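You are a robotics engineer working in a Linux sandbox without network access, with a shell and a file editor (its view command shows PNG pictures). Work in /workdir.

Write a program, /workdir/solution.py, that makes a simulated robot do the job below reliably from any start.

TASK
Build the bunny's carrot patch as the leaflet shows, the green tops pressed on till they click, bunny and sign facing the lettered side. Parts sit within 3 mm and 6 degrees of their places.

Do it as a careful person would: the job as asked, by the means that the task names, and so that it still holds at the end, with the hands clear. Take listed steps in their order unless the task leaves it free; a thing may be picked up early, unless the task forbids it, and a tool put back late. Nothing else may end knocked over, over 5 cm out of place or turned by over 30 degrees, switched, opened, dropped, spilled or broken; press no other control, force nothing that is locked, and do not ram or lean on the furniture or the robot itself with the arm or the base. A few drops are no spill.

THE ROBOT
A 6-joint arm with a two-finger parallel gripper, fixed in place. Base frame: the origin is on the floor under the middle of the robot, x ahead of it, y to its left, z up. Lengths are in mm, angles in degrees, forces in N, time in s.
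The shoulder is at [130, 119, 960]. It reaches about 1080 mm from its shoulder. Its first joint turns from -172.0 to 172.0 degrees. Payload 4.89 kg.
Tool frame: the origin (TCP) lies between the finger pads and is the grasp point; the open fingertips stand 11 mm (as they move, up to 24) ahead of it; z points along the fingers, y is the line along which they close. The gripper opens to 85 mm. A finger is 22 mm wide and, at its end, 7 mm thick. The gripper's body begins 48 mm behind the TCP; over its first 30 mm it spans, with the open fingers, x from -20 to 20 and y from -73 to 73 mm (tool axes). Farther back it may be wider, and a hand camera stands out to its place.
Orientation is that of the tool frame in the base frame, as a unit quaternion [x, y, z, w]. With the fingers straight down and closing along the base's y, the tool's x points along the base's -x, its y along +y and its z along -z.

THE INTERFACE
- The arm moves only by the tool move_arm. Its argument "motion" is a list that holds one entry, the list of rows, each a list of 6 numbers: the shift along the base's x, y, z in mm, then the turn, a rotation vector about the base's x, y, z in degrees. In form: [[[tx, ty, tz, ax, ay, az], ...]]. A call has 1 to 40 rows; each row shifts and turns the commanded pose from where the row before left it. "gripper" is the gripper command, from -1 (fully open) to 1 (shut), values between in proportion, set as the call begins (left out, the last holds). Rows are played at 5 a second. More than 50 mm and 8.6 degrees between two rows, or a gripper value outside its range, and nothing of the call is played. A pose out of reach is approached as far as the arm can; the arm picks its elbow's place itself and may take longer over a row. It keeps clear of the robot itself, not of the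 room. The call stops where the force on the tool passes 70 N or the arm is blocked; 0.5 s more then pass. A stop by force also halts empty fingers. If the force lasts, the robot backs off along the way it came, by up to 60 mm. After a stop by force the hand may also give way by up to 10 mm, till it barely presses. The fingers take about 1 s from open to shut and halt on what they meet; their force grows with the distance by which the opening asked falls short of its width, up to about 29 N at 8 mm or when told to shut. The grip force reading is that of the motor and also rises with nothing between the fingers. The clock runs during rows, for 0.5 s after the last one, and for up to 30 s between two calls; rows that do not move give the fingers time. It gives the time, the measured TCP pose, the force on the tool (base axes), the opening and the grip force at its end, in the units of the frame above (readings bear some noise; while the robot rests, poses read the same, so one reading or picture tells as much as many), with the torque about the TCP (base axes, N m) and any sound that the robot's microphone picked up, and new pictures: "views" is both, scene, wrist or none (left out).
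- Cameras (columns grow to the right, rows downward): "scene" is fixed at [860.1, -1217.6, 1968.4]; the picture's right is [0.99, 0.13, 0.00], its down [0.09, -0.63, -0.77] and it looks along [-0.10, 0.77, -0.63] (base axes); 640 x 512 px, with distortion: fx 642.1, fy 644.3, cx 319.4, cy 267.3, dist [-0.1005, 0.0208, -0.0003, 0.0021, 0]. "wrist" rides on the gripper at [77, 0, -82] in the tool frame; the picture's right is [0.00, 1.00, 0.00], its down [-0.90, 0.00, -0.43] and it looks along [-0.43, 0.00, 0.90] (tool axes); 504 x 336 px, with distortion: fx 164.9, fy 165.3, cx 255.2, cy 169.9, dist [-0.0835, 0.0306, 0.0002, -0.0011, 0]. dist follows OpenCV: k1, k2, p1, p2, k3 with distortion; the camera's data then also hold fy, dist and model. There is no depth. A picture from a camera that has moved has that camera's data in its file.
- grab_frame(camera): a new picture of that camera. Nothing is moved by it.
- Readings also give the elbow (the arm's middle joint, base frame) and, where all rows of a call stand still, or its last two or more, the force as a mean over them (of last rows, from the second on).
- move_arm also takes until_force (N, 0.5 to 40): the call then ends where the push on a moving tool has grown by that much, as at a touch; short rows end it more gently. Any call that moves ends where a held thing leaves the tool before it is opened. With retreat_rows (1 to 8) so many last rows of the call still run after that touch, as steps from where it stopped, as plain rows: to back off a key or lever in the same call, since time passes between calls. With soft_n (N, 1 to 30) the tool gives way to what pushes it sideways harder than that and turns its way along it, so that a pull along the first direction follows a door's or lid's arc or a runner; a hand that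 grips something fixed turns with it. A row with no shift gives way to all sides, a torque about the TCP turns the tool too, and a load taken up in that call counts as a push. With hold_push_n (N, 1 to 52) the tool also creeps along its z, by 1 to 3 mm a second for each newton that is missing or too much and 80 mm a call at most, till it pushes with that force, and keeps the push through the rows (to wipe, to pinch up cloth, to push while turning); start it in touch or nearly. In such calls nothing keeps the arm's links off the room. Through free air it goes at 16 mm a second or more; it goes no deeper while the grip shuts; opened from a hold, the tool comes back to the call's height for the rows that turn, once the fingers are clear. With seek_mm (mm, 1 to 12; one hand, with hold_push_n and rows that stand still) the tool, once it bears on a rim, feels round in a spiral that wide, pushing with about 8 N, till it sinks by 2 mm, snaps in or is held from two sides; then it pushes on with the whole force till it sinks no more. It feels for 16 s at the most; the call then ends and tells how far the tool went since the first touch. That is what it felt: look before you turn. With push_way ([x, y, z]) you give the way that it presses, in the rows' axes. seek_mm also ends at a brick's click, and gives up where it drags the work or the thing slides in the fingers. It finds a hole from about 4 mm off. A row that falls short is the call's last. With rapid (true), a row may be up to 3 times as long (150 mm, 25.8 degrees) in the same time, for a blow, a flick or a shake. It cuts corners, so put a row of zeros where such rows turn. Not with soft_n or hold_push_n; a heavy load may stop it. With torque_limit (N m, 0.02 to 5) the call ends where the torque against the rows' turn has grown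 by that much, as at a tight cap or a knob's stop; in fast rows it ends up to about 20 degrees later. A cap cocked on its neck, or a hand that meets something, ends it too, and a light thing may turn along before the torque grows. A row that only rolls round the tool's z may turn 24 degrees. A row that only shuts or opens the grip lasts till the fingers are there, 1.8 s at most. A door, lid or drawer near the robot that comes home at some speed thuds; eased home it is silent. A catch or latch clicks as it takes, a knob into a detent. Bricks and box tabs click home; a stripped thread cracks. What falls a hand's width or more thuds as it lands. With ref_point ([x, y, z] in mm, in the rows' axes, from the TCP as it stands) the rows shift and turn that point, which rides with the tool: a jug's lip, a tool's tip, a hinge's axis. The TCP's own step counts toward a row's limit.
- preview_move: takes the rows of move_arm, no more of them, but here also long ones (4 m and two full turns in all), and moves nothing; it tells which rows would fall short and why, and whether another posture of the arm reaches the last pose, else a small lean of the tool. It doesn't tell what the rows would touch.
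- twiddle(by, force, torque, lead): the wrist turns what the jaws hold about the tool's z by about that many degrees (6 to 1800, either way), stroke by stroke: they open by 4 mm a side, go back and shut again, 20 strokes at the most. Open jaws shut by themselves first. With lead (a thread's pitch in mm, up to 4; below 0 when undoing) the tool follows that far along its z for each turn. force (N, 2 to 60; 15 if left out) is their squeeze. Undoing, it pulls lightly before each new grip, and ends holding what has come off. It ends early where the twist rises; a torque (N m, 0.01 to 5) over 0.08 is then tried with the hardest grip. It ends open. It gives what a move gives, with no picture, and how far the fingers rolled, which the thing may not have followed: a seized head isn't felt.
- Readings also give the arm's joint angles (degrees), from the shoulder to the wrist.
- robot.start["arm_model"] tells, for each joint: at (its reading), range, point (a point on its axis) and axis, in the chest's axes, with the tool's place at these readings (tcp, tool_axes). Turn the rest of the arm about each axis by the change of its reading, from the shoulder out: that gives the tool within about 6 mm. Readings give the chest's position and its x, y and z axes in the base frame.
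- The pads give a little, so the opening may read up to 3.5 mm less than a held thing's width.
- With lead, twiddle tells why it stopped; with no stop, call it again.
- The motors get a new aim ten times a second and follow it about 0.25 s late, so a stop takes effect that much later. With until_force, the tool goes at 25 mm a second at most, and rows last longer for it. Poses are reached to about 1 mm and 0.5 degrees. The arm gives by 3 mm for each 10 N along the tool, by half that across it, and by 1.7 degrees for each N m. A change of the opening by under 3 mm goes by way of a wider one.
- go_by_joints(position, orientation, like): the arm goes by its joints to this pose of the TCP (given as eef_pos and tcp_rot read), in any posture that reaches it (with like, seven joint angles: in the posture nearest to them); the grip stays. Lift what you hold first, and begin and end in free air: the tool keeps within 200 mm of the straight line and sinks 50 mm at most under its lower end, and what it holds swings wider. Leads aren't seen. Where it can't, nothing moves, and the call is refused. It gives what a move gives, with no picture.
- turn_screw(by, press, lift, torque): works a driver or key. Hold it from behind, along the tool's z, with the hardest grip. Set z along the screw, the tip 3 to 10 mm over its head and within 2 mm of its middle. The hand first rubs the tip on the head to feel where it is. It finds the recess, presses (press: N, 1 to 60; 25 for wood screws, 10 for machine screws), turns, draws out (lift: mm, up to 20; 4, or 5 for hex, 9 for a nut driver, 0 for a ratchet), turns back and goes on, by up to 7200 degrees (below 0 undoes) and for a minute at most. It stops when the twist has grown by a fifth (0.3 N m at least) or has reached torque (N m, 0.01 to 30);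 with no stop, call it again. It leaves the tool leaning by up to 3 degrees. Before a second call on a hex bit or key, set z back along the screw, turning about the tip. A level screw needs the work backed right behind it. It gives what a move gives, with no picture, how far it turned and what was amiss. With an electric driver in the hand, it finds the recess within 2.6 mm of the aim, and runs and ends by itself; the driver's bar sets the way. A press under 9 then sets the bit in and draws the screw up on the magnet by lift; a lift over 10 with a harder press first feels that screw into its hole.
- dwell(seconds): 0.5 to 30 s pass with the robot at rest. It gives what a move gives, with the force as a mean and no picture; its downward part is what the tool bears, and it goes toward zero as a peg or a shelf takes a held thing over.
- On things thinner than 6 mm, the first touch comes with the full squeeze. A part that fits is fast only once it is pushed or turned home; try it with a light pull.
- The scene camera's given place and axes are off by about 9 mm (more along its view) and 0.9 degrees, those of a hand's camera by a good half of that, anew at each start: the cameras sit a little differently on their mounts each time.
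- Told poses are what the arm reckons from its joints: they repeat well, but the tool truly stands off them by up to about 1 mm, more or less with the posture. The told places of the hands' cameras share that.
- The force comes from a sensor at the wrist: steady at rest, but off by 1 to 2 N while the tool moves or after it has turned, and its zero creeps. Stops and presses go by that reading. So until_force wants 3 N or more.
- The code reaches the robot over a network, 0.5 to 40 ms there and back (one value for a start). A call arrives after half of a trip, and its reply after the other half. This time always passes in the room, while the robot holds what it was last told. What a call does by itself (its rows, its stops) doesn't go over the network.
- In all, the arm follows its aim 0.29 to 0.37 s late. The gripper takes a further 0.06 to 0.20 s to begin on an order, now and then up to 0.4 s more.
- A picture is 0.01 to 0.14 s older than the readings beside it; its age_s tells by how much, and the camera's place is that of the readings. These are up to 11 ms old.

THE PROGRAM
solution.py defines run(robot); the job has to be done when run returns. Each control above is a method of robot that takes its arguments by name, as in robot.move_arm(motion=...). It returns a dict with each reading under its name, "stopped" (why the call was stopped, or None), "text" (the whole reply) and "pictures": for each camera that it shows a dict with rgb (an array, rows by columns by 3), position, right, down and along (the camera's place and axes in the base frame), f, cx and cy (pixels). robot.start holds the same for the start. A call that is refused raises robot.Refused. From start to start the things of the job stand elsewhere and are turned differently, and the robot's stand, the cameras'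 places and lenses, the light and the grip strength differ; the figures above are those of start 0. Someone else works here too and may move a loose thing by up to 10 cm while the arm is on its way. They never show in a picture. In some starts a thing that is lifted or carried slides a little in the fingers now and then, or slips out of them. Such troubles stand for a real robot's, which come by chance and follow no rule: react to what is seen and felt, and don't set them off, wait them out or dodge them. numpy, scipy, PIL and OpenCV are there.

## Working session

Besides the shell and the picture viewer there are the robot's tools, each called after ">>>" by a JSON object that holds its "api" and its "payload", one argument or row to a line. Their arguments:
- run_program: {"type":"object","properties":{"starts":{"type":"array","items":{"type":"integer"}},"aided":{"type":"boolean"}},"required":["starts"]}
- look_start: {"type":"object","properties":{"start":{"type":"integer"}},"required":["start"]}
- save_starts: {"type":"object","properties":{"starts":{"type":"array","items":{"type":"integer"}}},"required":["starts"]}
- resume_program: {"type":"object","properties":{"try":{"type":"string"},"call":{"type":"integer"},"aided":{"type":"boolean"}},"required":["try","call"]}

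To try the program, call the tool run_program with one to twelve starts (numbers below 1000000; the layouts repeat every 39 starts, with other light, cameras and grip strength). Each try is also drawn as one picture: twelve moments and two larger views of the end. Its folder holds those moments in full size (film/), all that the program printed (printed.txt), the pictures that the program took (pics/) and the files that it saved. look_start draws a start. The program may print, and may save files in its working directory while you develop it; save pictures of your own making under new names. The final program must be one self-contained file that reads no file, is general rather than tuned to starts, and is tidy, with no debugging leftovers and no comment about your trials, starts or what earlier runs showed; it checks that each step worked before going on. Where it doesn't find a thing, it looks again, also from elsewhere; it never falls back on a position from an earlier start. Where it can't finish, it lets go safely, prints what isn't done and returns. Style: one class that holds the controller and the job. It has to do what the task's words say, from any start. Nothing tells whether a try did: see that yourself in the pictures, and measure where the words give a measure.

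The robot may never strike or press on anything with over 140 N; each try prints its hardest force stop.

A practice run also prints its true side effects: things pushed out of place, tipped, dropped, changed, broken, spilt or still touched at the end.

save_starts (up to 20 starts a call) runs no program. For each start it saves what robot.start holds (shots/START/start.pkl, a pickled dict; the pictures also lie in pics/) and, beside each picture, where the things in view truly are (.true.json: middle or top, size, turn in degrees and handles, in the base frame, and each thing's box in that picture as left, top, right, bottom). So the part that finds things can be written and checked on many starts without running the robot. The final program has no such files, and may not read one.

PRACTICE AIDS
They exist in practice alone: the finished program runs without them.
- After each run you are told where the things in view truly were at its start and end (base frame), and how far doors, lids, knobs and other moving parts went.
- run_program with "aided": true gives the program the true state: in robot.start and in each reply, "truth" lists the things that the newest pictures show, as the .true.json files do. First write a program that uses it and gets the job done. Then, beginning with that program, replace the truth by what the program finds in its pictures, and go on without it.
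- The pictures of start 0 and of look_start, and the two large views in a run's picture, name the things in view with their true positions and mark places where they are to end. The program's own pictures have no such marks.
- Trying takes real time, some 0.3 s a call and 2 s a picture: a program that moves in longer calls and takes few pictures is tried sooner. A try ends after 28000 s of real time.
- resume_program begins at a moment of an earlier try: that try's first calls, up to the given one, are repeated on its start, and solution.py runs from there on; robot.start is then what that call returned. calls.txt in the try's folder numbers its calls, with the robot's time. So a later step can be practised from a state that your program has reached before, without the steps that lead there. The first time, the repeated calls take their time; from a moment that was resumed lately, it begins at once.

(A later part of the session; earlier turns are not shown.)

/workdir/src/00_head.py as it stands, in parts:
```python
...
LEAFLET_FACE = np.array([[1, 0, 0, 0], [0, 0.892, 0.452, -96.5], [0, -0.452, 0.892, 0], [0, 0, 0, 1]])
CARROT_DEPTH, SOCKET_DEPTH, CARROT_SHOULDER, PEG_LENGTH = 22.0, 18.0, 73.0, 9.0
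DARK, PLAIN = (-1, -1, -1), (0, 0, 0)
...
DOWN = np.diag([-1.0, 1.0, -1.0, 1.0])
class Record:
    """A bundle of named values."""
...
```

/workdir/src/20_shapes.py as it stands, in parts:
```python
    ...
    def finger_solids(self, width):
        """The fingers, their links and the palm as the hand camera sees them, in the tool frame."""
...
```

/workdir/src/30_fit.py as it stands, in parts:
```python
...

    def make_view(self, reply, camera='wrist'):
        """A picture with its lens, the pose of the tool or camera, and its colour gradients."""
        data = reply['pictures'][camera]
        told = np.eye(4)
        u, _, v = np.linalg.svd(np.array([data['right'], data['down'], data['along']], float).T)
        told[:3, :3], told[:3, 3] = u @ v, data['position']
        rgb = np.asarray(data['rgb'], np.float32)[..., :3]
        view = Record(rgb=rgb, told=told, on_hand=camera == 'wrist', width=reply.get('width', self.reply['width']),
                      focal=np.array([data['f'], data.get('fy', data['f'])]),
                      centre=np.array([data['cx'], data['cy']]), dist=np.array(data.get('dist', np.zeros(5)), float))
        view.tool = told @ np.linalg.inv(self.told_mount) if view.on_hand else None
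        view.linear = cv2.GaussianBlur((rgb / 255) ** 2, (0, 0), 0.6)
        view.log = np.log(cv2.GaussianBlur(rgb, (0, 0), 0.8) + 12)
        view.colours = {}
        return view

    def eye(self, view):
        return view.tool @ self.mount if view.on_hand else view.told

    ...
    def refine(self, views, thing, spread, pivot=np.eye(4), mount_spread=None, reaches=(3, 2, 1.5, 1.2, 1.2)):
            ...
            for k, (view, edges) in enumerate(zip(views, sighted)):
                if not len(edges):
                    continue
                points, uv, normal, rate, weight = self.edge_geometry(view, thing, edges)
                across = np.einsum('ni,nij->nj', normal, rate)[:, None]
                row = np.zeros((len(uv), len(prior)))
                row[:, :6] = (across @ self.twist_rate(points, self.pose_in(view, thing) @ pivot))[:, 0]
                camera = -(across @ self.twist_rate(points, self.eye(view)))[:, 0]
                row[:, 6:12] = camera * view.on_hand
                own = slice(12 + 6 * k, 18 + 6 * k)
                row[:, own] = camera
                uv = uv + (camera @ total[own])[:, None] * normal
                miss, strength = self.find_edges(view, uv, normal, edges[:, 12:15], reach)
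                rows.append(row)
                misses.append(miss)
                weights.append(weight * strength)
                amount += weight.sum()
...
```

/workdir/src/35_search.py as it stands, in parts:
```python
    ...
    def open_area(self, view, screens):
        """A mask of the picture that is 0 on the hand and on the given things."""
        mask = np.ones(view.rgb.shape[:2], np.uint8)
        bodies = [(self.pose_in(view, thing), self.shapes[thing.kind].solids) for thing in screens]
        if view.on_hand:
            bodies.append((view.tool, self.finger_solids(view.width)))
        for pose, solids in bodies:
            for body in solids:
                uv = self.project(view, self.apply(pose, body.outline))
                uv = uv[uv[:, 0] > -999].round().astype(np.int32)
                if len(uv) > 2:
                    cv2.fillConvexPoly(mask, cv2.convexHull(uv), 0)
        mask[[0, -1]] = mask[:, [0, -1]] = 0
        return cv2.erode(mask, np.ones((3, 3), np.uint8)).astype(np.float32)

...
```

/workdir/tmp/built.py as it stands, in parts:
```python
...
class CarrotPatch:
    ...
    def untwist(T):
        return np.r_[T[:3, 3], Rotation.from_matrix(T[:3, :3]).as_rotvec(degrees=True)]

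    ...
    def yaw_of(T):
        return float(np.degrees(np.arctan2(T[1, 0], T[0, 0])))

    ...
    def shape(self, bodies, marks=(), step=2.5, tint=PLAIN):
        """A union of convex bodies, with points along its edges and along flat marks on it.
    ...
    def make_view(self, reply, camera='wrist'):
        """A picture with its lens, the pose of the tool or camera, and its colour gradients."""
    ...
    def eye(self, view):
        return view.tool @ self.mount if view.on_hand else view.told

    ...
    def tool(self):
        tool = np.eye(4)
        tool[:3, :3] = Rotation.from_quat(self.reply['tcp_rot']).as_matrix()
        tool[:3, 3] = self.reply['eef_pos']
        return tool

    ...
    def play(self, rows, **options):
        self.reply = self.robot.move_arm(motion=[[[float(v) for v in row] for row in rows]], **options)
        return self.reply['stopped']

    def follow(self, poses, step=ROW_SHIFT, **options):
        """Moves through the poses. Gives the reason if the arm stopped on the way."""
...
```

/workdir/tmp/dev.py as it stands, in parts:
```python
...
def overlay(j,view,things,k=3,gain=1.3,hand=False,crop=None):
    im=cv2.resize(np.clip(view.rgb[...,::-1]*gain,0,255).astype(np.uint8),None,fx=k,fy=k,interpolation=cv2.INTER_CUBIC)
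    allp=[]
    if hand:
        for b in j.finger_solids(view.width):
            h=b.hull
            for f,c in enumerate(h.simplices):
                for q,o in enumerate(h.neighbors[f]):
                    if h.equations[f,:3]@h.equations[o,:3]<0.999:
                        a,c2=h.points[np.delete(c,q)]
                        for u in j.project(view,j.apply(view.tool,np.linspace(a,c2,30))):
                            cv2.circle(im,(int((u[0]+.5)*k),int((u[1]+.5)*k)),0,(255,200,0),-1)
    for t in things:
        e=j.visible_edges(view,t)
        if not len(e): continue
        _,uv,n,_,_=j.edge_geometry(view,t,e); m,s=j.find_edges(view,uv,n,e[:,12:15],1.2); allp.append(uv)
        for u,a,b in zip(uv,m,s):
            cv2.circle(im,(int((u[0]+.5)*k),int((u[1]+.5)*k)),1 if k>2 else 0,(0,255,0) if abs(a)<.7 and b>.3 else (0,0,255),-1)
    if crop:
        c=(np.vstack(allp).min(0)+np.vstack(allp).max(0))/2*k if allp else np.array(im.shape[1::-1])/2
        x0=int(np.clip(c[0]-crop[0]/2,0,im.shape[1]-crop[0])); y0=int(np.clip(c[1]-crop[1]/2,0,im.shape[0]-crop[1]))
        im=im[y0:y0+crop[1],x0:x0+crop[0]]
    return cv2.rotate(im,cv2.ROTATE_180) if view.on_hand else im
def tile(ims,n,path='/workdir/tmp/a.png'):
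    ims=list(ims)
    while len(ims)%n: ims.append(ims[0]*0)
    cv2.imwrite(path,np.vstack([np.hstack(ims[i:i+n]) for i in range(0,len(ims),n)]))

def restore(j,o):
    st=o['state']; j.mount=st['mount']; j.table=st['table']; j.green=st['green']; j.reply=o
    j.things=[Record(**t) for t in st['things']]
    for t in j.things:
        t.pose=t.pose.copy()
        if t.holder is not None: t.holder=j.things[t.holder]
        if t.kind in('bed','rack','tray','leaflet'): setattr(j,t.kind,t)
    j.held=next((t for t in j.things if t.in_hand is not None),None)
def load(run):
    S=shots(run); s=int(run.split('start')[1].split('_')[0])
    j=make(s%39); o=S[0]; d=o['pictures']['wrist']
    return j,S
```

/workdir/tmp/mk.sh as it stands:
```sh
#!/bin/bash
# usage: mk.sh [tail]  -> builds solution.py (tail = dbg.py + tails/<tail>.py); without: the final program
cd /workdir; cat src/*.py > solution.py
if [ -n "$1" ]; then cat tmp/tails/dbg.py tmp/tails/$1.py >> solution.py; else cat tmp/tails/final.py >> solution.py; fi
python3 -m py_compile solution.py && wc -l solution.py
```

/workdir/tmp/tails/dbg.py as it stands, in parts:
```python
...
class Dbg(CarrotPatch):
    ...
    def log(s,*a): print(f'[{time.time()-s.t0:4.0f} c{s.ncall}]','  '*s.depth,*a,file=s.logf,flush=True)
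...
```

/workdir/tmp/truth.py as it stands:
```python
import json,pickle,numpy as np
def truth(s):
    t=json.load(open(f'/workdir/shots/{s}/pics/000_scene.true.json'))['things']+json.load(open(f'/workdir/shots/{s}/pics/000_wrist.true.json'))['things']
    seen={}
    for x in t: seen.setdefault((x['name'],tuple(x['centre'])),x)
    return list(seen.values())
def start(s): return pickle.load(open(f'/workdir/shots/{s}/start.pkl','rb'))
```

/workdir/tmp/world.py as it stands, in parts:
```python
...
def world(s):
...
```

View /workdir/runs/009_start19/film.png

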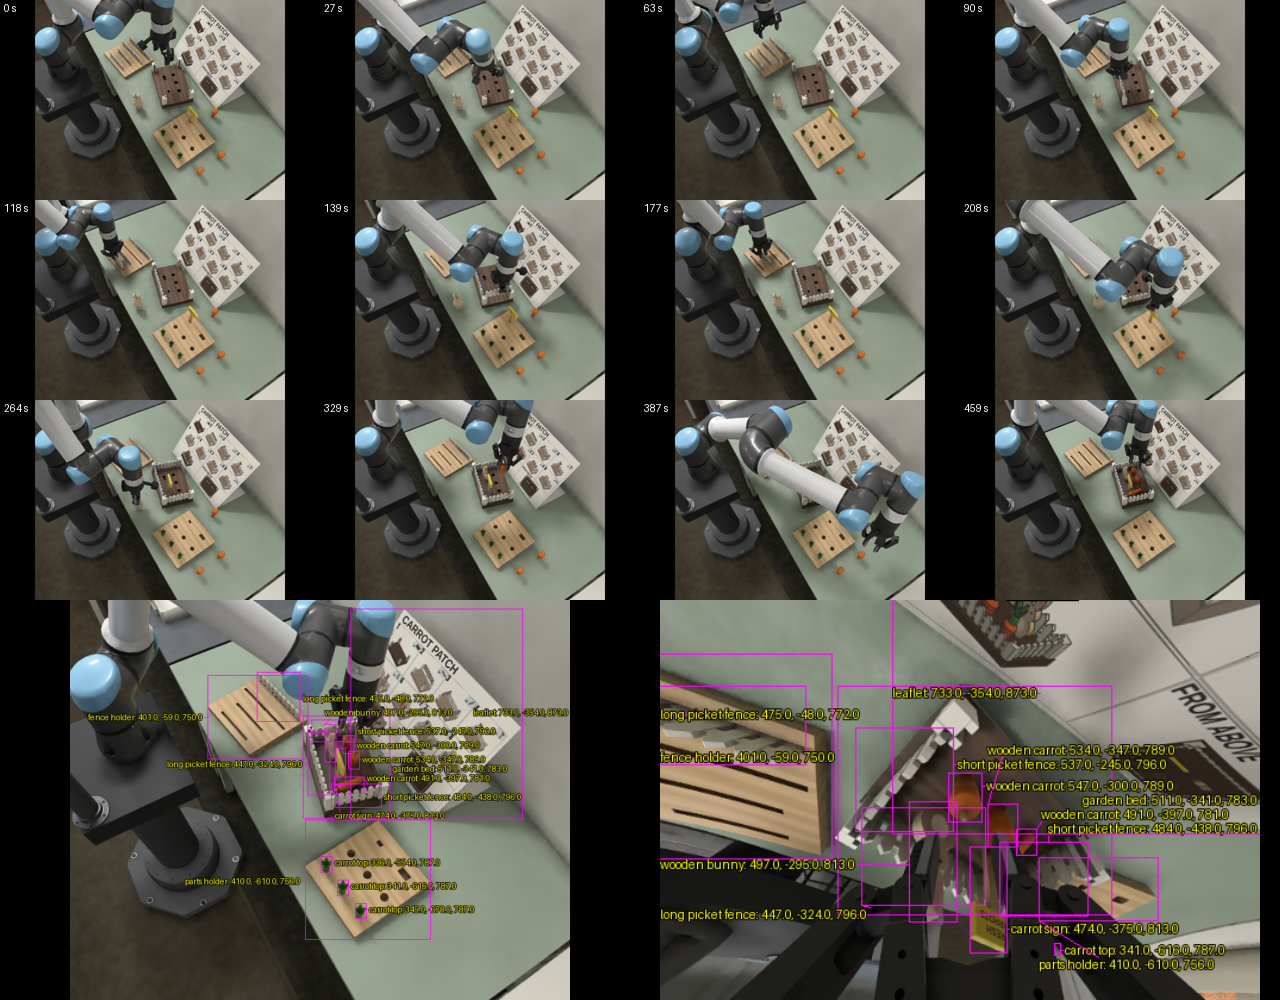

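```bash
cd /workdir; cat > tmp/lg.py <<'EOF'
import sys,re
# usage: lg.py run [from_call to_call] [regex]
run=sys.argv[1]; a=int(sys.argv[2]) if len(sys.argv)>2 else 0; b=int(sys.argv[3]) if len(sys.argv)>3 else 10**6; pat=sys.argv[4] if len(sys.argv)>4 else '.'
c=0
for l in open(f'/workdir/runs/{run}/log.txt'):
    m=re.match(r'\[\s*(\d+) c(\d+)\]\s*(.*)',l)
    if m: c=int(m[2]); l=m[3]
    if a<=c<=b and re.search(pat,l) and not l.startswith('shot'):
        l=re.sub(r'\s+',' ',l).replace('[ ','[').replace(' ]',']').replace("{'until_force': ",'{uf').replace('-0. ','0 ').replace('0. ','0 ').replace('-0.]','0]').replace('0.]','0]')
        l=re.sub(r" T \[[^\]]*\]",'',l) if 'T' not in sys.argv[5:] else l
        l=re.sub(r" e \[[^\]]*\]",'',l) if 'e' not in sys.argv[5:] else l
        l=re.sub(r"stopped in row (\d+): the force on the tool changed.*?(\{|$)",r'TOUCH\1 \2',l)
        l=re.sub(r"'gripper': (-?\d\.\d\d)\d*",r'g\1',l)
        print(f'c{c}',l[:230])
EOF
python3 tmp/lg.py 009_start19 55 400 'install|TOUCH|stopped|sound|TROUBLE|^=' | cut -c1-170; python3 tmp/lg.py 009_start19 281 400
```

```text
c74 move 9 {uf4} -> [492.3, -441.0, 876.1] err [-0.3 0 7.5 0.1 -0.2 0.1] F [-0.6, 0.8, 0.5] w 5.9 32.5 TOUCH4 {'stopped in row 4': "the force on the tool changed by as mu
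c80 move 9 {uf4} -> [493.0, -441.2, 876.8] err [0.4 -0.4 8.1 0 -0.3 0] F [0.3, -0.4, 1.8] w 5.9 33.1 TOUCH3 {'stopped in row 3': "the force on the tool changed by as much
c86 move 9 {uf4} -> [492.0, -439.9, 875.1] err [-0.3 0.5 6.5 0.1 0 0.1] F [0.0, -0.6, 1.1] w 5.9 33.2 TOUCH5 {'stopped in row 5': "the force on the tool changed by as muc
c92 move 10 {uf4} -> [489.5, -440.4, 876.0] err [-0.2 0.1 8. -0.2 -0.1 0.1] F [0.0, 0.2, 0.0] w 5.9 32.9 TOUCH3 {'stopped in row 3': "the force on the tool changed by as 
c98 move 10 {uf4} -> [491.2, -440.0, 874.7] err [-0.3 0 6.3 0.1 0.2 0.1] F [0.3, -0.4, -0.1] w 5.9 32.7 TOUCH5 {'stopped in row 5': "the force on the tool changed by as m
c104 move 10 {uf4} -> [491.9, -442.9, 876.0] err [-0.4 -0.7 7.7 -0.1 -0.2 0.1] F [-0.2, -0.2, 0.5] w 5.9 32.9 TOUCH4 {'stopped in row 4': "the force on the tool changed b
c108 > install short fence
c131 move 19 {uf4} -> [530.7, -241.9, 815.6] err [-0.6 -0.1 13. 0.3 0 -0.1] F [0.4, 0.8, 0.5] w 5.9 32.9 TOUCH7 {'stopped in row 7': "the force on the tool changed by as 
c135 > install sign
c137 = 0.8004679857047784
c160 move 18 {uf4} -> [475.1, -373.6, 874.7] err [0.2 0.5 7.1 0 -0.1 -0.4] F [0.4, -0.2, -0.2] w 8.0 34.6 TOUCH12 {'stopped in row 12': "the force on the tool changed by 
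c164 > install bunny
c166 = 0.8016548878916806
c187 move 9 {uf4} -> [497.0, -293.1, 868.8] err [0.3 0.9 2.1 -0.2 -0.1 0.2] F [0.4, 0.7, -0.3] w 14.3 33.5 TOUCH9 {'stopped in row 9': "the force on the tool changed by a
c196 move 19 {uf4} -> [496.7, -294.0, 850.0] err [0.2 0.6 8.2 -0.3 -0.2 0] F [0.9, 1.7, 0.1] w 14.3 33.3 TOUCH13 {'stopped in row 13': "the force on the tool changed by a
c200 > install carrot
c220 move 9 {uf4} -> [526.9, -395.1, 836.6] err [-0.4 -0.1 3.8 0.1 0.1 0.2] F [0.0, 0.8, 0.1] w 25.9 34.1 TOUCH7 {'stopped in row 7': "the force on the tool changed by as
c226 move 9 {uf4} -> [527.8, -394.6, 836.6] err [0.4 0.5 3.9 0.1 0.2 -0.3] F [-0.4, -0.5, 0.3] w 25.9 34.1 TOUCH7 {'stopped in row 7': "the force on the tool changed by a
c232 move 10 {uf4} -> [527.7, -395.5, 836.6] err [0.2 0.1 4. 0.2 -0.3 0.2] F [0.0, -0.7, 0.3] w 25.9 33.3 TOUCH8 {'stopped in row 8': "the force on the tool changed by as
c238 move 10 {uf4} -> [525.1, -395.9, 834.6] err [-0.4 -0.1 2.4 0.2 0.4 0.3] F [-0.7, 0.7, 0.2] w 25.9 33.7 TOUCH8 {'stopped in row 8': "the force on the tool changed by 
c244 move 9 {uf4} -> [526.7, -395.1, 836.5] err [0.2 -0.2 4.1 -0.1 0.2 -0.3] F [-0.3, 0.2, 0.3] w 25.9 33.6 TOUCH8 {'stopped in row 8': "the force on the tool changed by 
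c250 move 10 {uf4} -> [526.4, -396.9, 836.6] err [0.3 0 4.4 0 -0.3 -0.1] F [0.5, 0.1, 0.2] w 25.9 33.7 TOUCH8 {'stopped in row 8': "the force on the tool changed by as mu
c254 > install carrot
c277 move 18 {uf4} -> [536.7, -345.9, 814.3] err [-0.5 -0.5 10.2 -0.3 -0.1 0.1] F [0.7, -0.5, -0.2] w 26.2 33.8 TOUCH9 {'stopped in row 9': "the force on the tool changed
c281 > install carrot
c303 move 6 {uf5} -> [549.8, -299.8, 832.8] err [-0.8 0.6 11.7 0.3 -0.4 0.1] F [-0.4, 0.6, -1.1] w 25.9 33.9 TOUCH3 {'stopped in row 3': "the force on the tool changed by
c304 move 30 {uf4} -> [550.0, -299.8, 832.7] err [-0.6 0.6 28.6 0.4 -0.3 0.1] F [-1.4, 0.7, 0.1] w 25.9 33.9 TOUCH3 {'stopped in row 3': "the force on the tool changed by
c308 ! TROUBLE the carrot is not where it was
c308 ! TROUBLE the carrot is not where it was
c308 ! TROUBLE the carrot is not where it was
c308  self.install(kind, seat) 
c308  File "solution.py", line 1290, in install 
c281 fit bed [70] sup 0.60 amt 353 d [-0.4 -0.1 0 0 0 0.1] vs truth [0.7 -1.3 -0.3] yaw -0.3 tilt 0.0/0
c281 fit carrot [70] sup 0.67 amt 93 d [0.9 0.4 0.2 -0.7 0.3 0] vs truth [1.7 -1.1 -1.5] yaw 134.7 tilt 1.1/0
c281 > install carrot
c281 > take carrot
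c282 move 20 -> [382.8, -771.5, 923.0] err [0.2 0.1 0.3 0.1 -0.3 0] F [4.0, 2.1, -2.0] w 33.9 0.0 
c283 move 1 {g0.02} -> [382.9, -771.5, 923.0] err [0.1 0 0 0 0 0] F [3.8, 2.4, -2.3] w 41.3 0.0 
c284 fit carrot [71] sup 0.78 amt 80 d [-0.2 0.1 0 0 0 0] vs truth [0.1 -1.5 -0.7] yaw 7.0 tilt 0.0/0
c285 move 4 -> [382.4, -771.0, 854.0] err [0 0.5 -0.1 0.3 0.2 0] F [4.5, 2.0, -1.7] w 41.3 0.0 
c286 fit carrot [72] sup 0.77 amt 113 d [0.4 -0.1 -0.1 0 0 0] vs truth [0.5 -1.6 -0.8] yaw 7.0 tilt 0.0/0
c287 move 2 -> [383.1, -771.6, 854.1] err [0.2 0 0.1 0 -0.3 0] F [3.8, 2.5, -2.0] w 41.3 0.2 
c288 move 12 {uf6} -> [383.0, -771.7, 807.2] err [0.1 -0.1 0.1 -0.4 0 0.1] F [0.0, -0.1, -0.1] w 41.3 0.1 
c289 move 2 -> [382.2, -771.4, 807.5] err [-0.7 0.2 0.4 0.2 0.1 0] F [0.5, -0.8, 0.2] w 41.3 0.0 
c290 move 2 -> [383.0, -771.8, 806.3] err [0.1 -0.2 -0.8 0.2 0.1 0] F [-0.4, -0.3, 0.6] w 41.3 0.1 
c291 move 2 -> [383.2, -771.8, 807.5] err [0.3 -0.2 0.4 -0.2 0.3 0] F [0.3, -0.7, -0.1] w 41.3 0.1 
c292 move 1 {'gripper': 1.0} -> [383.1, -771.8, 807.7] err [-0.1 0 0.2 -0.2 -0.5 0.1] F [0.4, -0.8, 0.5] w 25.9 34.0 
c293 move 2 {uf15} -> [383.3, -771.7, 811.9] err [0.2 0.1 0.2 0 0 0] F [0.0, 0.2, -0.4] w 25.9 34.0 
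c293 > set_down
c294 move 28 -> [548.8, -300.0, 967.6] err [-0.3 -0.3 -0.2 0.1 -0.1 0] F [5.6, 5.4, -4.0] w 25.9 34.2 
c295 fit bed [73] sup 0.72 amt 253 d [0 0.2 -0.1 0 0 0] vs truth [0.5 -1.2 -0.4] yaw -0.3 tilt 0.0/0
c295 fit carrot (held) [73] sup 0.63 amt 141 d [2.8 -0.1 -0.1 0.9 -1.2 0] vs truth [-1.9 -1.9 -1.1] yaw 7.7 tilt 1.2/2
c296 move 5 -> [550.6, -300.2, 846.0] err [-0.1 -0.1 -0.2 -0.3 -0.2 -0.5] F [5.8, 5.3, -3.4] w 25.9 33.7 
c297 fit bed [74] sup 0.74 amt 440 d [-0.1 0.2 -0.1 0 0 0] vs truth [0.2 -1.3 -0.5] yaw -0.4 tilt 0.0/0
c297 fit carrot (held) [74] sup 0.66 amt 144 d [-2.9 0.6 0.1 0.6 2.4 -0.2] vs truth [-0.7 -1. -1.] yaw 7.1 tilt 2.5/2
c298 move 2 -> [551.2, -300.0, 840.8] err [0.7 0.3 -0.2 0 0.3 0.1] F [5.5, 5.4, -3.0] w 25.9 33.8 
c299 move 2 -> [550.2, -300.2, 841.0] err [-0.3 0.1 0 0.2 -0.5 0.1] F [5.5, 5.3, -4.0] w 25.9 33.9 
c300 move 2 -> [550.3, -300.2, 840.9] err [-0.2 0.1 -0.1 0 0.2 0.1] F [5.6, 6.0, -3.6] w 25.9 34.5 
c301 move 9 {uf4} -> [550.5, -300.4, 833.9] err [0 -0.1 0.9 0 0.2 0.1] F [-0.8, 0.4, 2.9] w 25.9 34.0 
c302 fit bed [75] sup 0.74 amt 474 d [-0.3 0 -0.1 0 0 0] vs truth [0.1 -1.6 -0.5] yaw -0.4 tilt 0.0/0
c302 fit carrot (held) [75] sup 0.68 amt 126 d [-0.5 0.1 -0.2 0 0.7 0] vs truth [-0.2 -1.7 -1.2] yaw 6.7 tilt 0.6/1
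c303 move 6 {uf5} -> [549.8, -299.8, 832.8] err [-0.8 0.6 11.7 0.3 -0.4 0.1] F [-0.4, 0.6, -1.1] w 25.9 33.9 TOUCH3 {'stopped in row 3': "the force on the tool changed by as much as was asked; the commanded pose now lies on the row's l
c304 move 30 {uf4} -> [550.0, -299.8, 832.7] err [-0.6 0.6 28.6 0.4 -0.3 0.1] F [-1.4, 0.7, 0.1] w 25.9 33.9 TOUCH3 {'stopped in row 3': "the force on the tool changed by as much as was asked; the commanded pose now lies on the row's l
c305 fit bed [76] sup 0.72 amt 477 d [0.1 0 0 0 0 0] vs truth [0.2 -1.5 -0.5] yaw -0.4 tilt 0.0/0
c305 fit carrot (held) [76] sup 0.67 amt 124 d [-0.3 -0.1 0.1 -0.1 0.3 -0.1] vs truth [-0.6 -1.9 -1.1] yaw 6.6 tilt 0.9/1
c305 > release
c306 move 1 {g0.20} -> [551.2, -300.4, 833.0] err [1.2 -0.6 0.3 0 0 0] F [-0.4, -0.5, -0.3] w 34.3 0.0 
c307 move 7 -> [550.4, -300.8, 874.7] err [-0.8 -0.4 -0.3 0 0 0] F [0.3, -0.8, 0.0] w 34.3 0.1 
c308 fit bed [77] sup 0.72 amt 387 d [0.1 -0.1 0 0 0 0] vs truth [0.3 -1.4 -0.5] yaw -0.4 tilt 0.0/0
c308 fit carrot [77] sup 0.31 amt 105 d [-1.2 0.2 -0.1 -0.6 -0.4 0] vs truth [1.7 0.4 16.1] yaw 5.6 tilt 0.9/0
c308 ! TROUBLE the carrot is not where it was
c308 ! TROUBLE the carrot is not where it was
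c308 ! TROUBLE the carrot is not where it was
c308 Traceback (most recent call last):
c308  File "solution.py", line 1349, in run 
c308  try: j.build() 
c308  ~~~~~~~^^ 
c308  File "solution.py", line 1299, in build 
c308  self.install(kind, seat) 
c308  ~~~~~~~~~~~~^^^^^^^^^^^^ 
c308  File "solution.py", line 1339, in g 
c308  r=f(s,*a,**k) 
c308  File "solution.py", line 1290, in install 
c308  self.set_down(seat) 
c308  ~~~~~~~~~~~~~^^^^^^ 
c308  File "solution.py", line 1339, in g 
c308  r=f(s,*a,**k) 
c308  File "solution.py", line 1270, in set_down 
c308  self.release(seat) 
c308  ~~~~~~~~~~~~^^^^^^ 
c308  File "solution.py", line 1339, in g 
c308  r=f(s,*a,**k) 
c308  File "solution.py", line 1279, in release 
c308  self.track([self.look()], thing) 
c308  ~~~~~~~~~~^^^^^^^^^^^^^^^^^^^^^^ 
c308  File "solution.py", line 1157, in track 
c308  raise Missing(checked) 
c308 <run_path>.Missing: the carrot is not where it was 
```

```bash
cd /workdir; sed -i 's/        print(f.c{c}.,l\[:230\])/        l=re.sub(r"\\{.stopped in row.*","",l); print(f"c{c}",l[:200])/' tmp/lg.py; python3 tmp/lg.py 009_start19 56 107 'fit|TOUCH' | cut -c1-140 | head -24; echo; python3 tmp/lg.py 009_start19 202 240 'fit|TOUCH' | cut -c1-140
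```

```text
c57 fit rack [20] sup 0.82 amt 90 d [0.3 0.1 0 0 0 -0.1] vs truth [0.3 -1.6 -0.9] yaw -0.5 tilt 0.0/0
c57 fit short fence [20] sup 0.81 amt 106 d [0.2 0 0 0 0 -0.1] vs truth [0.2 -1.9 -0.9] yaw -0.6 tilt 0.0/0
c59 fit rack [21] sup 0.76 amt 108 d [0 0.1 0.2 0 0 0.1] vs truth [0.4 -1.6 -0.8] yaw -0.4 tilt 0.0/0
c59 fit short fence [21] sup 0.81 amt 149 d [0 -0.1 0.1 0.2 -0.2 0] vs truth [0.2 -2. -0.6] yaw -0.5 tilt 0.3/0
c68 fit bed [22] sup 0.80 amt 362 d [0.3 0 -0.3 0 0 0.1] vs truth [0.8 -0.6 -0.7] yaw -0.3 tilt 0.0/0
c68 fit short fence (held) [22] sup 0.75 amt 161 d [-2.1 -1.1 0.2 0.3 0.8 0] vs truth [0.4 -0.7 3.3] yaw 0.3 tilt 0.9/3
c70 fit bed [23] sup 0.66 amt 532 d [-0.6 0 0.4 0 0 0] vs truth [0.7 -1.2 -0.4] yaw -0.3 tilt 0.0/0
c70 fit short fence (held) [23] sup 0.77 amt 158 d [-1.2 0.1 -1.1 0.1 0.8 0] vs truth [1.3 -1.8 2.2] yaw -0.2 tilt 1.0/2
c76 fit bed [24] sup 0.70 amt 536 d [0.2 0 -0.2 0 0 0] vs truth [0.7 -1. -0.6] yaw -0.3 tilt 0.0/0
c76 fit short fence (held) [24] sup 0.81 amt 156 d [-0.8 -0.2 -0.4 -0.3 0.9 0] vs truth [1.6 -1.3 1.4] yaw -0.2 tilt 1.1/0
c82 fit bed [25] sup 0.66 amt 534 d [0 0.3 0.1 0 0 0] vs truth [0.5 -0.9 -0.5] yaw -0.3 tilt 0.0/0
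c82 fit short fence (held) [25] sup 0.76 amt 157 d [-1. 0 0.3 0 -0.1 0] vs truth [3.2 -2. 1.7] yaw -0.2 tilt 0.3/1
c88 fit bed [26] sup 0.66 amt 532 d [-0.2 -0.2 0.1 0 0 -0.1] vs truth [0.6 -1.2 -0.4] yaw -0.4 tilt 0.0/0
c88 fit short fence (held) [26] sup 0.75 amt 157 d [-0.8 0 0.7 0.1 0.2 0.1] vs truth [3.2 -2.4 2.5] yaw 0.3 tilt 0.6/0
c94 fit bed [27] sup 0.64 amt 534 d [-0.2 0 -0.1 0 0 0] vs truth [0.6 -1.4 -0.5] yaw -0.4 tilt 0.0/0
c94 fit short fence (held) [27] sup 0.78 amt 155 d [0.4 -0.1 -0.6 -0.1 0.7 0] vs truth [2.6 -2.2 1.9] yaw -0.3 tilt 0.4/0
c100 fit bed [28] sup 0.64 amt 529 d [0 -0.1 0.1 0 0 0] vs truth [0.6 -1.5 -0.4] yaw -0.4 tilt 0.0/0
c100 fit short fence (held) [28] sup 0.76 amt 155 d [0.4 -0.2 0.1 -0.2 0.4 0] vs truth [2.2 -1.4 2.1] yaw 0.3 tilt 0.8/1

c203 fit carrot [54] sup 0.76 amt 84 d [-0.2 0 -0.1 0 0 0] vs truth [0.2 -1.3 -0.8] yaw -164.0 tilt 0.0/0
c205 fit carrot [55] sup 0.68 amt 120 d [0.4 -0.2 0 0 0 0] vs truth [0.6 -1.5 -0.8] yaw -164.0 tilt 0.0/0
c214 fit bed [56] sup 0.59 amt 295 d [-0.1 -0.2 -0.2 0 0 0.1] vs truth [0.5 -1.3 -0.6] yaw -0.3 tilt 0.0/0
c214 fit carrot (held) [56] sup 0.57 amt 145 d [4.3 0.6 -0.1 1.6 -1.7 -0.2] vs truth [-2.8 -2.9 -2.] yaw -168.6 tilt 2.3/2
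c216 fit bed [57] sup 0.57 amt 424 d [-0.1 0.2 0.2 0 0 0] vs truth [0.3 -1.4 -0.4] yaw -0.2 tilt 0.0/0
c216 fit carrot (held) [57] sup 0.54 amt 147 d [-0.6 0.3 -0.2 0.3 0.6 0] vs truth [-3. -3. -1.7] yaw -168.6 tilt 0.8/2
c222 fit bed [58] sup 0.55 amt 452 d [0.2 -0.3 0 0 0 0] vs truth [0.6 -1.3 -0.4] yaw -0.2 tilt 0.0/0
c222 fit carrot (held) [58] sup 0.58 amt 147 d [0.3 0.1 0.2 0.1 -0.5 0] vs truth [-2.7 -2.7 -1.8] yaw -168.6 tilt 0.4/1
c228 fit bed [59] sup 0.57 amt 428 d [-0.2 0.3 0.2 0 0 0] vs truth [0.3 -1.4 -0.2] yaw -0.2 tilt 0.0/0
c228 fit carrot (held) [59] sup 0.57 amt 146 d [0 0.3 0.3 0.3 -0.6 0] vs truth [-2.8 -1.9 -1.5] yaw -168.1 tilt 0.5/2
c234 fit bed [60] sup 0.55 amt 432 d [-0.1 -0.1 -0.3 0 0 0] vs truth [0.4 -1.5 -0.5] yaw -0.2 tilt 0.0/0
c234 fit carrot (held) [60] sup 0.54 amt 146 d [-0.3 -0.2 0.1 -0.2 0.2 0.1] vs truth [-1.7 -2.1 -1.8] yaw -168.0 tilt 0.5/2
c240 fit bed [61] sup 0.59 amt 432 d [-0.1 -0.1 0 0 0 0] vs truth [0.4 -1.6 -0.5] yaw -0.3 tilt 0.0/0
c240 fit carrot (held) [61] sup 0.57 amt 145 d [0.7 0.1 -0.1 0.1 -0.6 0] vs truth [-1.9 -2.8 -1.5] yaw -168.5 tilt 0.6/1
```

```bash
cd /workdir/tmp; cat > ov.py <<'EOF'
from dev import *
# ov.py run shot... : overlay of the state AFTER the fits on that shot (held pose taken from the next shot's state)
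run=sys.argv[1]; j,S=load(run); ims=[]
for a in sys.argv[2:]:
    n=int(a.rstrip('r')); restore(j,S[min(n+1,len(S)-1)] if S[min(n+1,len(S)-1)]['state']['things'] else S[n]); j.reply=S[n]
    v=j.make_view(S[n]); T=[t for t in j.things if t.in_hand is not None or t.kind=='bed']
    im=overlay(j,v,[] if a.endswith('r') else T,k=4,gain=1.8); H,W=im.shape[:2]
    ims.append(im[H//2-430:H//2+330,W//2-300:W//2+260])
tile(ims,min(len(ims),3))
EOF
python3 ov.py 009_start19 23r 23 25 57r 57 58
```

```text
(no output)
```

View /workdir/tmp/a.png

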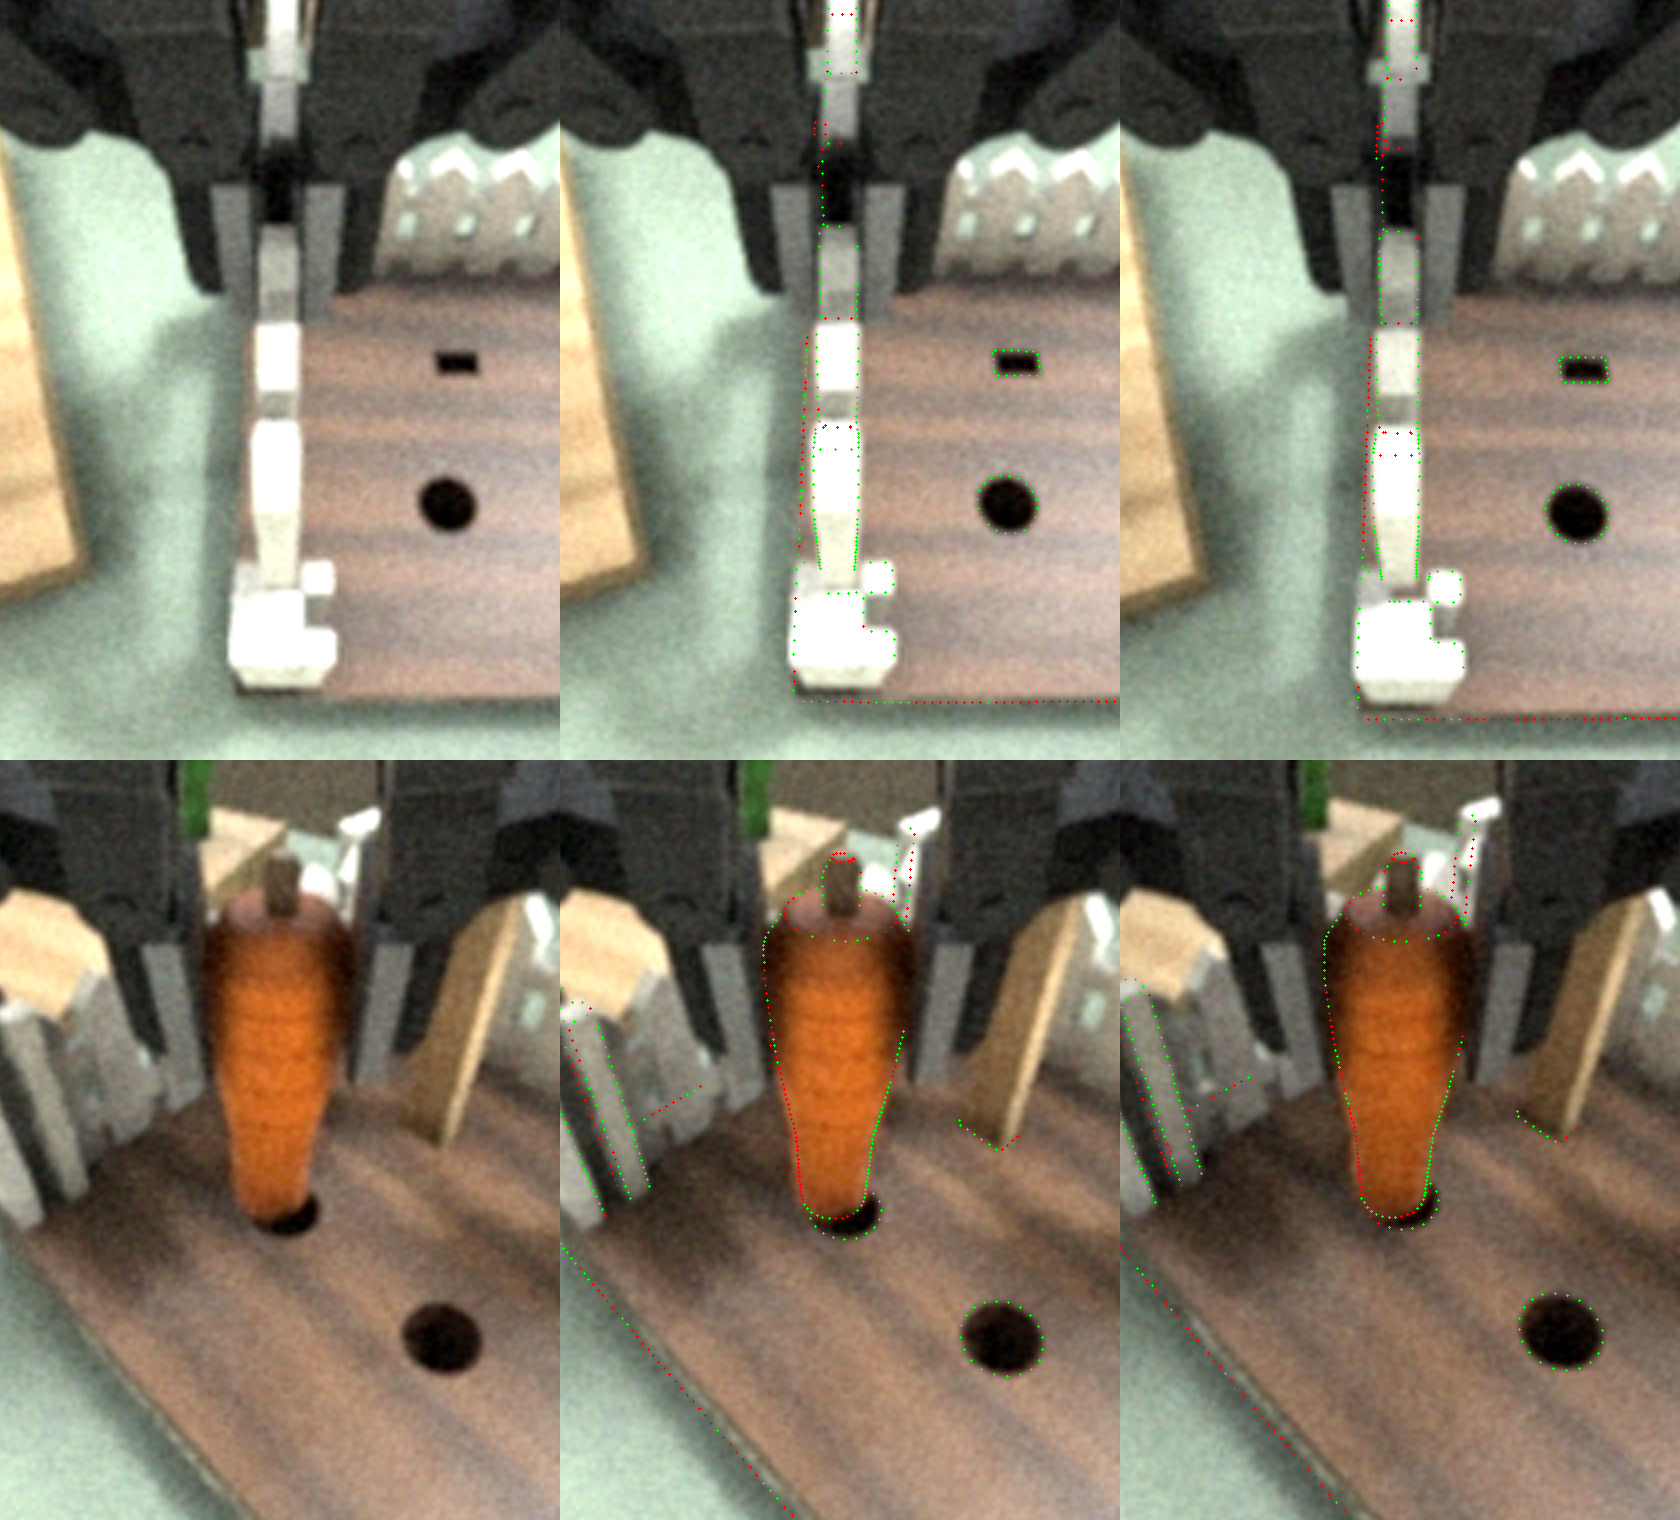

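```bash
cd /workdir/tmp; cat > t20.py <<'EOF'
from dev import *
j,S=load('009_start19')
print('mount',j.untwist(np.linalg.inv(j.told_mount)@S[-1]['state']['mount']))
for n in (56,57,58,59):
    restore(j,S[n+1]); j.reply=S[n]; v=j.make_view(S[n])
    print(n,'view.tool vs tool',j.untwist(np.linalg.inv(j.tool())@v.tool),'foot in bed',j.untwist(np.linalg.inv(j.bed.pose)@v.tool@j.held.in_hand),S[n]['pictures']['wrist'].get('age_s'))
d=S[0]['pictures']['wrist']; st=start(19)
print(st['arm_model']['tool_axes'],st['tcp_rot'],st['eef_pos'],j.told_mount)
for n in (0,1,2,5,20): j.reply=S[n]; print(np.linalg.inv(j.tool())@j.make_view(S[n]).told[:,3])
EOF
python3 t20.py
```

```text
mount [-1.49 -1.51 -0.36  0.24  0.23 -0.19]
56 view.tool vs tool [ 0.31  2.55  0.29  0.15  0.02 -0.04] foot in bed [-54.91 -23.14 159.65   2.93   0.57 134.68] 0.032
57 view.tool vs tool [0.1  2.35 0.52 0.12 0.1  0.09] foot in bed [-51.59 -26.79  37.66  -0.35   0.95 134.68] 0.035
58 view.tool vs tool [ 0.4   2.27  0.25  0.11  0.1  -0.02] foot in bed [-51.23 -25.91  33.57  -0.15  -0.47 134.69] 0.033
59 view.tool vs tool [-0.04  2.24  0.04  0.16  0.03 -0.02] foot in bed [-51.84 -26.25  33.73   0.64   0.23 135.12] 0.028
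[[-1.0, 0.0003, -0.0003], [0.0003, 1.0, 0.0001], [0.0003, 0.0001, -1.0]] [0.0, 1.0, 0.0, 0.0] [455.3, -325.7, 998.1] [[ -0.    -0.9   -0.43  76.58]
 [  1.    -0.     0.    -1.31]
 [ -0.    -0.43   0.9  -81.12]
 [  0.     0.     0.     1.  ]]
[ 76.09  -1.15 -81.     1.  ]
[ 76.55  -1.04 -81.02   1.  ]
[ 77.29  -1.09 -81.18   1.  ]
[ 76.45  -0.75 -80.48   1.  ]
[ 75.31  -0.21 -81.22   1.  ]
```

```bash
cd /workdir/tmp; cat > t21.py <<'EOF'
from dev import *
from scipy.spatial.transform import Rotation as R
for run in ('009_start19','008_start10','008_start24','008_start37'):
    j,S=load(run); A=[];B=[];Rs=[];P=[]
    for o in S:
        j.reply=o; t=j.tool(); v=j.make_view(o)
        A.append(np.c_[t[:3,:3],np.eye(3)]); B.append(v.told[:3,3]-t[:3,3]); Rs.append(j.untwist(np.linalg.inv(t@j.told_mount)@v.told)[3:]); P.append(t)
    A=np.vstack(A);b=np.concatenate(B)
    x=np.linalg.lstsq(A,b,rcond=None)[0]; r=(b-A@x).reshape(-1,3)
    x2=np.linalg.lstsq(A[:,:3],b,rcond=None)[0]; r2=(b-A[:,:3]@x2).reshape(-1,3)
    print(run,'tool+base',x,r.std(0),'tool only',x2,r2.std(0),'rot',np.mean(Rs,0),np.std(Rs,0))
    if run=='009_start19':
        for k in range(0,len(S),5): print(k,P[k][:3,3],round(j.yaw_of(P[k])),r2[k],r[k],Rs[k])
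print(S[3]['tcp_rot'],S[3]['pictures']['wrist']['position'],S[3]['pictures']['wrist']['right'])
EOF
python3 t21.py
```

```text
009_start19 tool+base [ 76.91   0.02 -81.47   0.26  -1.24  -0.45] [0.14 0.2  0.16] tool only [ 76.93  -0.05 -80.99] [0.17 0.21 0.17] rot [ 0.02 -0.06 -0.03] [0.07 0.06 0.04]
0 [ 445.  -269.8 1099.7] 145 [ 0.06 -1.37  0.18] [-0.18 -0.23  0.16] [ 0.1  -0.01  0.05]
5 [ 452.5 -294.7  925.2] 143 [ 0.12 -0.96 -0.2 ] [-0.    0.09 -0.18] [ 0.09  0.04 -0.  ]
10 [ 556.  -675.8  987.8] 150 [ 0.62 -1.63  0.05] [ 0.31 -0.44  0.02] [ 0.06 -0.   -0.04]
15 [ 447.5 -325.4  946.2] -105 [ 0.04 -1.3   0.24] [-0.15 -0.11  0.21] [ 0.01 -0.08  0.01]
20 [325.8 -62.8 921.1] 99 [ 0.09 -1.63  0.24] [-0.24 -0.38  0.22] [ 0.12  0.05 -0.05]
25 [ 492.  -440.5  876.8] -15 [ 0.27 -1.66  0.01] [ 0.04 -0.36 -0.02] [ 0.   -0.23 -0.05]
30 [376.  -55.  921.7] 99 [ 0.05 -1.63  0.23] [-0.28 -0.38  0.2 ] [ 0.17  0.01 -0.01]
35 [ 530.7 -241.9  815.6] 165 [ 0.34 -1.01  0.19] [0.05 0.17 0.16] [ 0.01 -0.06 -0.03]
40 [ 475.3 -376.2 1024.8] -105 [ 0.08 -1.05  0.05] [-0.12  0.15  0.02] [-0.08 -0.09  0.03]
45 [ 337.4 -323.4  950.4] 60 [ 0.48 -1.05  0.44] [0.06 0.03 0.46] [ 0.16 -0.07  0.04]
50 [ 496.8 -294.2  876.1] -106 [-0.01 -1.1   0.04] [-0.21  0.08  0.01] [-0.06 -0.12 -0.  ]
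55 [ 592.5 -587.   854.6] -180 [ 0.16 -1.7  -0.18] [ 0.01 -0.53 -0.19] [-0.08 -0.01  0.02]
60 [ 526.4 -395.8  841.3] 31 [ 0.28 -1.34 -0.17] [-0.1  -0.07 -0.19] [ 0.03 -0.11 -0.01]
65 [ 504.  -760.2  854.8] -150 [ 0.36 -1.09  0.06] [-0.04 -0.02  0.08] [-0.1  -0.07 -0.06]
70 [ 536.4 -345.7  855.7] -151 [ 0.33 -1.13 -0.05] [-0.07 -0.07 -0.02] [-0.07 -0.07 -0.02]
75 [ 550.5 -300.4  833.9] 30 [ 0.28 -1.45 -0.16] [-0.06 -0.17 -0.19] [ 0.06 -0.13 -0.08]
008_start10 tool+base [ 76.88   0.12 -81.73   0.96   0.24  -0.62] [0.17 0.2  0.17] tool only [ 76.56   0.53 -81.1 ] [0.37 0.39 0.18] rot [-0.01 -0.04 -0.03] [0.07 0.08 0.06]
008_start24 tool+base [ 76.91   0.09 -81.7   -0.57   0.82  -0.54] [0.17 0.14 0.13] tool only [ 77.45   0.23 -81.21] [0.35 0.36 0.15] rot [-0.05  0.02  0.02] [0.05 0.03 0.05]
008_start37 tool+base [ 76.83   0.04 -81.78  -0.95   0.68  -0.74] [0.16 0.15 0.19] tool only [ 77.49  -0.03 -81.09] [0.35 0.44 0.23] rot [ 0.02 -0.02 -0.02] [0.04 0.04 0.04]
[0.997, -0.079, -0.001, -0.003] [ 502.6 -448.8 1011.4] [-0.16 -0.99 -0.01]
```

```bash
cd /workdir; python3 - <<'EOF'
p='src/30_fit.py'; s=open(p).read()
old=s[s.index("    def make_view"):s.index("        view.linear")]
new='''    def make_view(self, reply):
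        """A picture of the hand camera with its lens, the tool's pose, and its colours in two forms."""
        data = reply['pictures']['wrist']
        rgb = np.asarray(data['rgb'], np.float32)[..., :3]
        view = Record(rgb=rgb, tool=self.tool(), width=self.reply['width'],
                      focal=np.array([data['f'], data.get('fy', data['f'])]),
                      centre=np.array([data['cx'], data['cy']]), dist=np.array(data.get('dist', np.zeros(5)), float))
'''
s=s.replace(old,new)
s=s.replace("return view.tool @ self.mount if view.on_hand else view.told","return view.tool @ self.mount")
s=s.replace("""        if view.on_hand:
            screens.append((view.tool, self.finger_solids(view.width)))
        for pose, solids in screens:""","""        for pose, solids in screens + [(view.tool, self.finger_solids(view.width))]:""")
s=s.replace("row[:, 6:12] = camera * view.on_hand","row[:, 6:12] = camera")
open(p,'w').write(s)
p='src/35_search.py'; s=open(p).read()
s=s.replace("""        if view.on_hand:
            bodies.append((view.tool, self.finger_solids(view.width)))
        for pose, solids in bodies:""","""        for pose, solids in bodies + [(view.tool, self.finger_solids(view.width))]:""")
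open(p,'w').write(s)
p='src/00_head.py'; s=open(p).read()
s=s.replace("CARROT_DEPTH, SOCKET_DEPTH, CARROT_SHOULDER, PEG_LENGTH = 22.0, 18.0, 73.0, 9.0","HOLE_DEPTH, CARROT_SHOULDER, PEG_LENGTH = 22.0, 73.0, 9.0")
open(p,'w').write(s)
p='src/60_plan.py'; s=open(p).read()
s=s.replace("SOCKET_DEPTH","HOLE_DEPTH").replace("CARROT_DEPTH","HOLE_DEPTH")
open(p,'w').write(s)
p='tmp/dev.py'; s=open(p).read()
s=s.replace("return cv2.rotate(im,cv2.ROTATE_180) if view.on_hand else im","return cv2.rotate(im,cv2.ROTATE_180)")
s+='''
def view(j,o):
    j.reply=o; return j.make_view(o)
'''
open(p,'w').write(s)
EOF
cat > tmp/tails/arm.py <<'EOF'
def run(robot):
    j=Dbg(robot); L=[]
    j.follow([j.pose(520,-330,1000,-30)@DOWN])
    def mv(tag,rows,**k):
        a=j.tool(); j.play(rows,**k); L.append((tag,np.sum(rows,0),a,j.tool(),j.reply['joint angles']))
    Z=np.zeros(6); e=np.eye(6)
    for k in range(4): mv('zero',[Z])
    for k in range(12): mv('x',[e[0]*.3,Z])
    for k in range(8): mv('-x',[-e[0]*.3,Z])
    for k in range(10): mv('ry',[e[4]*.1,Z])
    for k in range(5): mv('down',[-e[2]]*6+[Z],until_force=4); mv('up',[e[2]*6,Z])
    for k in range(5): mv('downZ',[-e[2]*6]+[Z]*8); mv('upZ',[e[2]*6]+[Z]*8)
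    for k in range(10): mv('d1',[-e[2],Z])
    pickle.dump(L,open('arm.pkl','wb'))
EOF
tmp/mk.sh arm
```

```text
1352 solution.py
```

>>> {"api": "run_program", "payload": {
  "starts": [19],
  "aided": true
}}

```text
start 19: the program ran to its end; ended at 87 s after 65 calls; force stops 0; side effects: none; picture: runs/010_start19/film.png
truly, at the start (base frame, mm): garden bed middle [511.0, -340.0, 783.0], turned 75.0 degrees; short picket fence middle [327.0, -70.0, 772.0], turned -81.0 degrees; short picket fence middle [376.0, -63.0, 772.0], turned -81.0 degrees; long picket fence middle [425.0, -55.0, 772.0], turned -81.0 degrees; long picket fence middle [475.0, -48.0, 772.0], turned -81.0 degrees; wooden carrot middle [384.0, -770.0, 781.0], turned -7.0 degrees; wooden carrot middle [596.0, -585.0, 781.0], turned 164.0 degrees; wooden carrot middle [499.0, -762.0, 781.0], turned -135.0 degrees; wooden bunny middle [308.0, -368.0, 805.0], turned 150.0 degrees; carrot sign middle [477.0, -560.0, 811.0], turned -86.0 degrees; carrot top middle [336.0, -554.0, 787.0], turned -86.0 degrees; carrot top middle [341.0, -616.0, 787.0], turned -86.0 degrees; carrot top middle [345.0, -678.0, 787.0], turned -86.0 degrees; leaflet middle [733.0, -354.0, 873.0], turned -91.0 degrees; fence holder middle [401.0, -59.0, 750.0], turned -81.0 degrees; parts holder middle [410.0, -610.0, 756.0], turned -86.0 degrees
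truly, at the end (base frame, mm): garden bed middle [511.0, -340.0, 783.0], turned 75.0 degrees; short picket fence middle [327.0, -70.0, 772.0], turned -81.0 degrees; short picket fence middle [376.0, -63.0, 772.0], turned -81.0 degrees; long picket fence middle [425.0, -55.0, 772.0], turned -81.0 degrees; long picket fence middle [475.0, -48.0, 772.0], turned -81.0 degrees; wooden carrot middle [384.0, -770.0, 781.0], turned -7.0 degrees; wooden carrot middle [596.0, -585.0, 781.0], turned 164.0 degrees; wooden carrot middle [499.0, -762.0, 781.0], turned -135.0 degrees; wooden bunny middle [308.0, -368.0, 805.0], turned 150.0 degrees; carrot sign middle [477.0, -560.0, 811.0], turned -86.0 degrees; carrot top middle [336.0, -554.0, 787.0], turned -86.0 degrees; carrot top middle [341.0, -616.0, 787.0], turned -86.0 degrees; carrot top middle [345.0, -678.0, 787.0], turned -86.0 degrees; leaflet middle [733.0, -354.0, 873.0], turned -91.0 degrees; fence holder middle [401.0, -59.0, 750.0], turned -81.0 degrees; parts holder middle [410.0, -610.0, 756.0], turned -86.0 degrees
```

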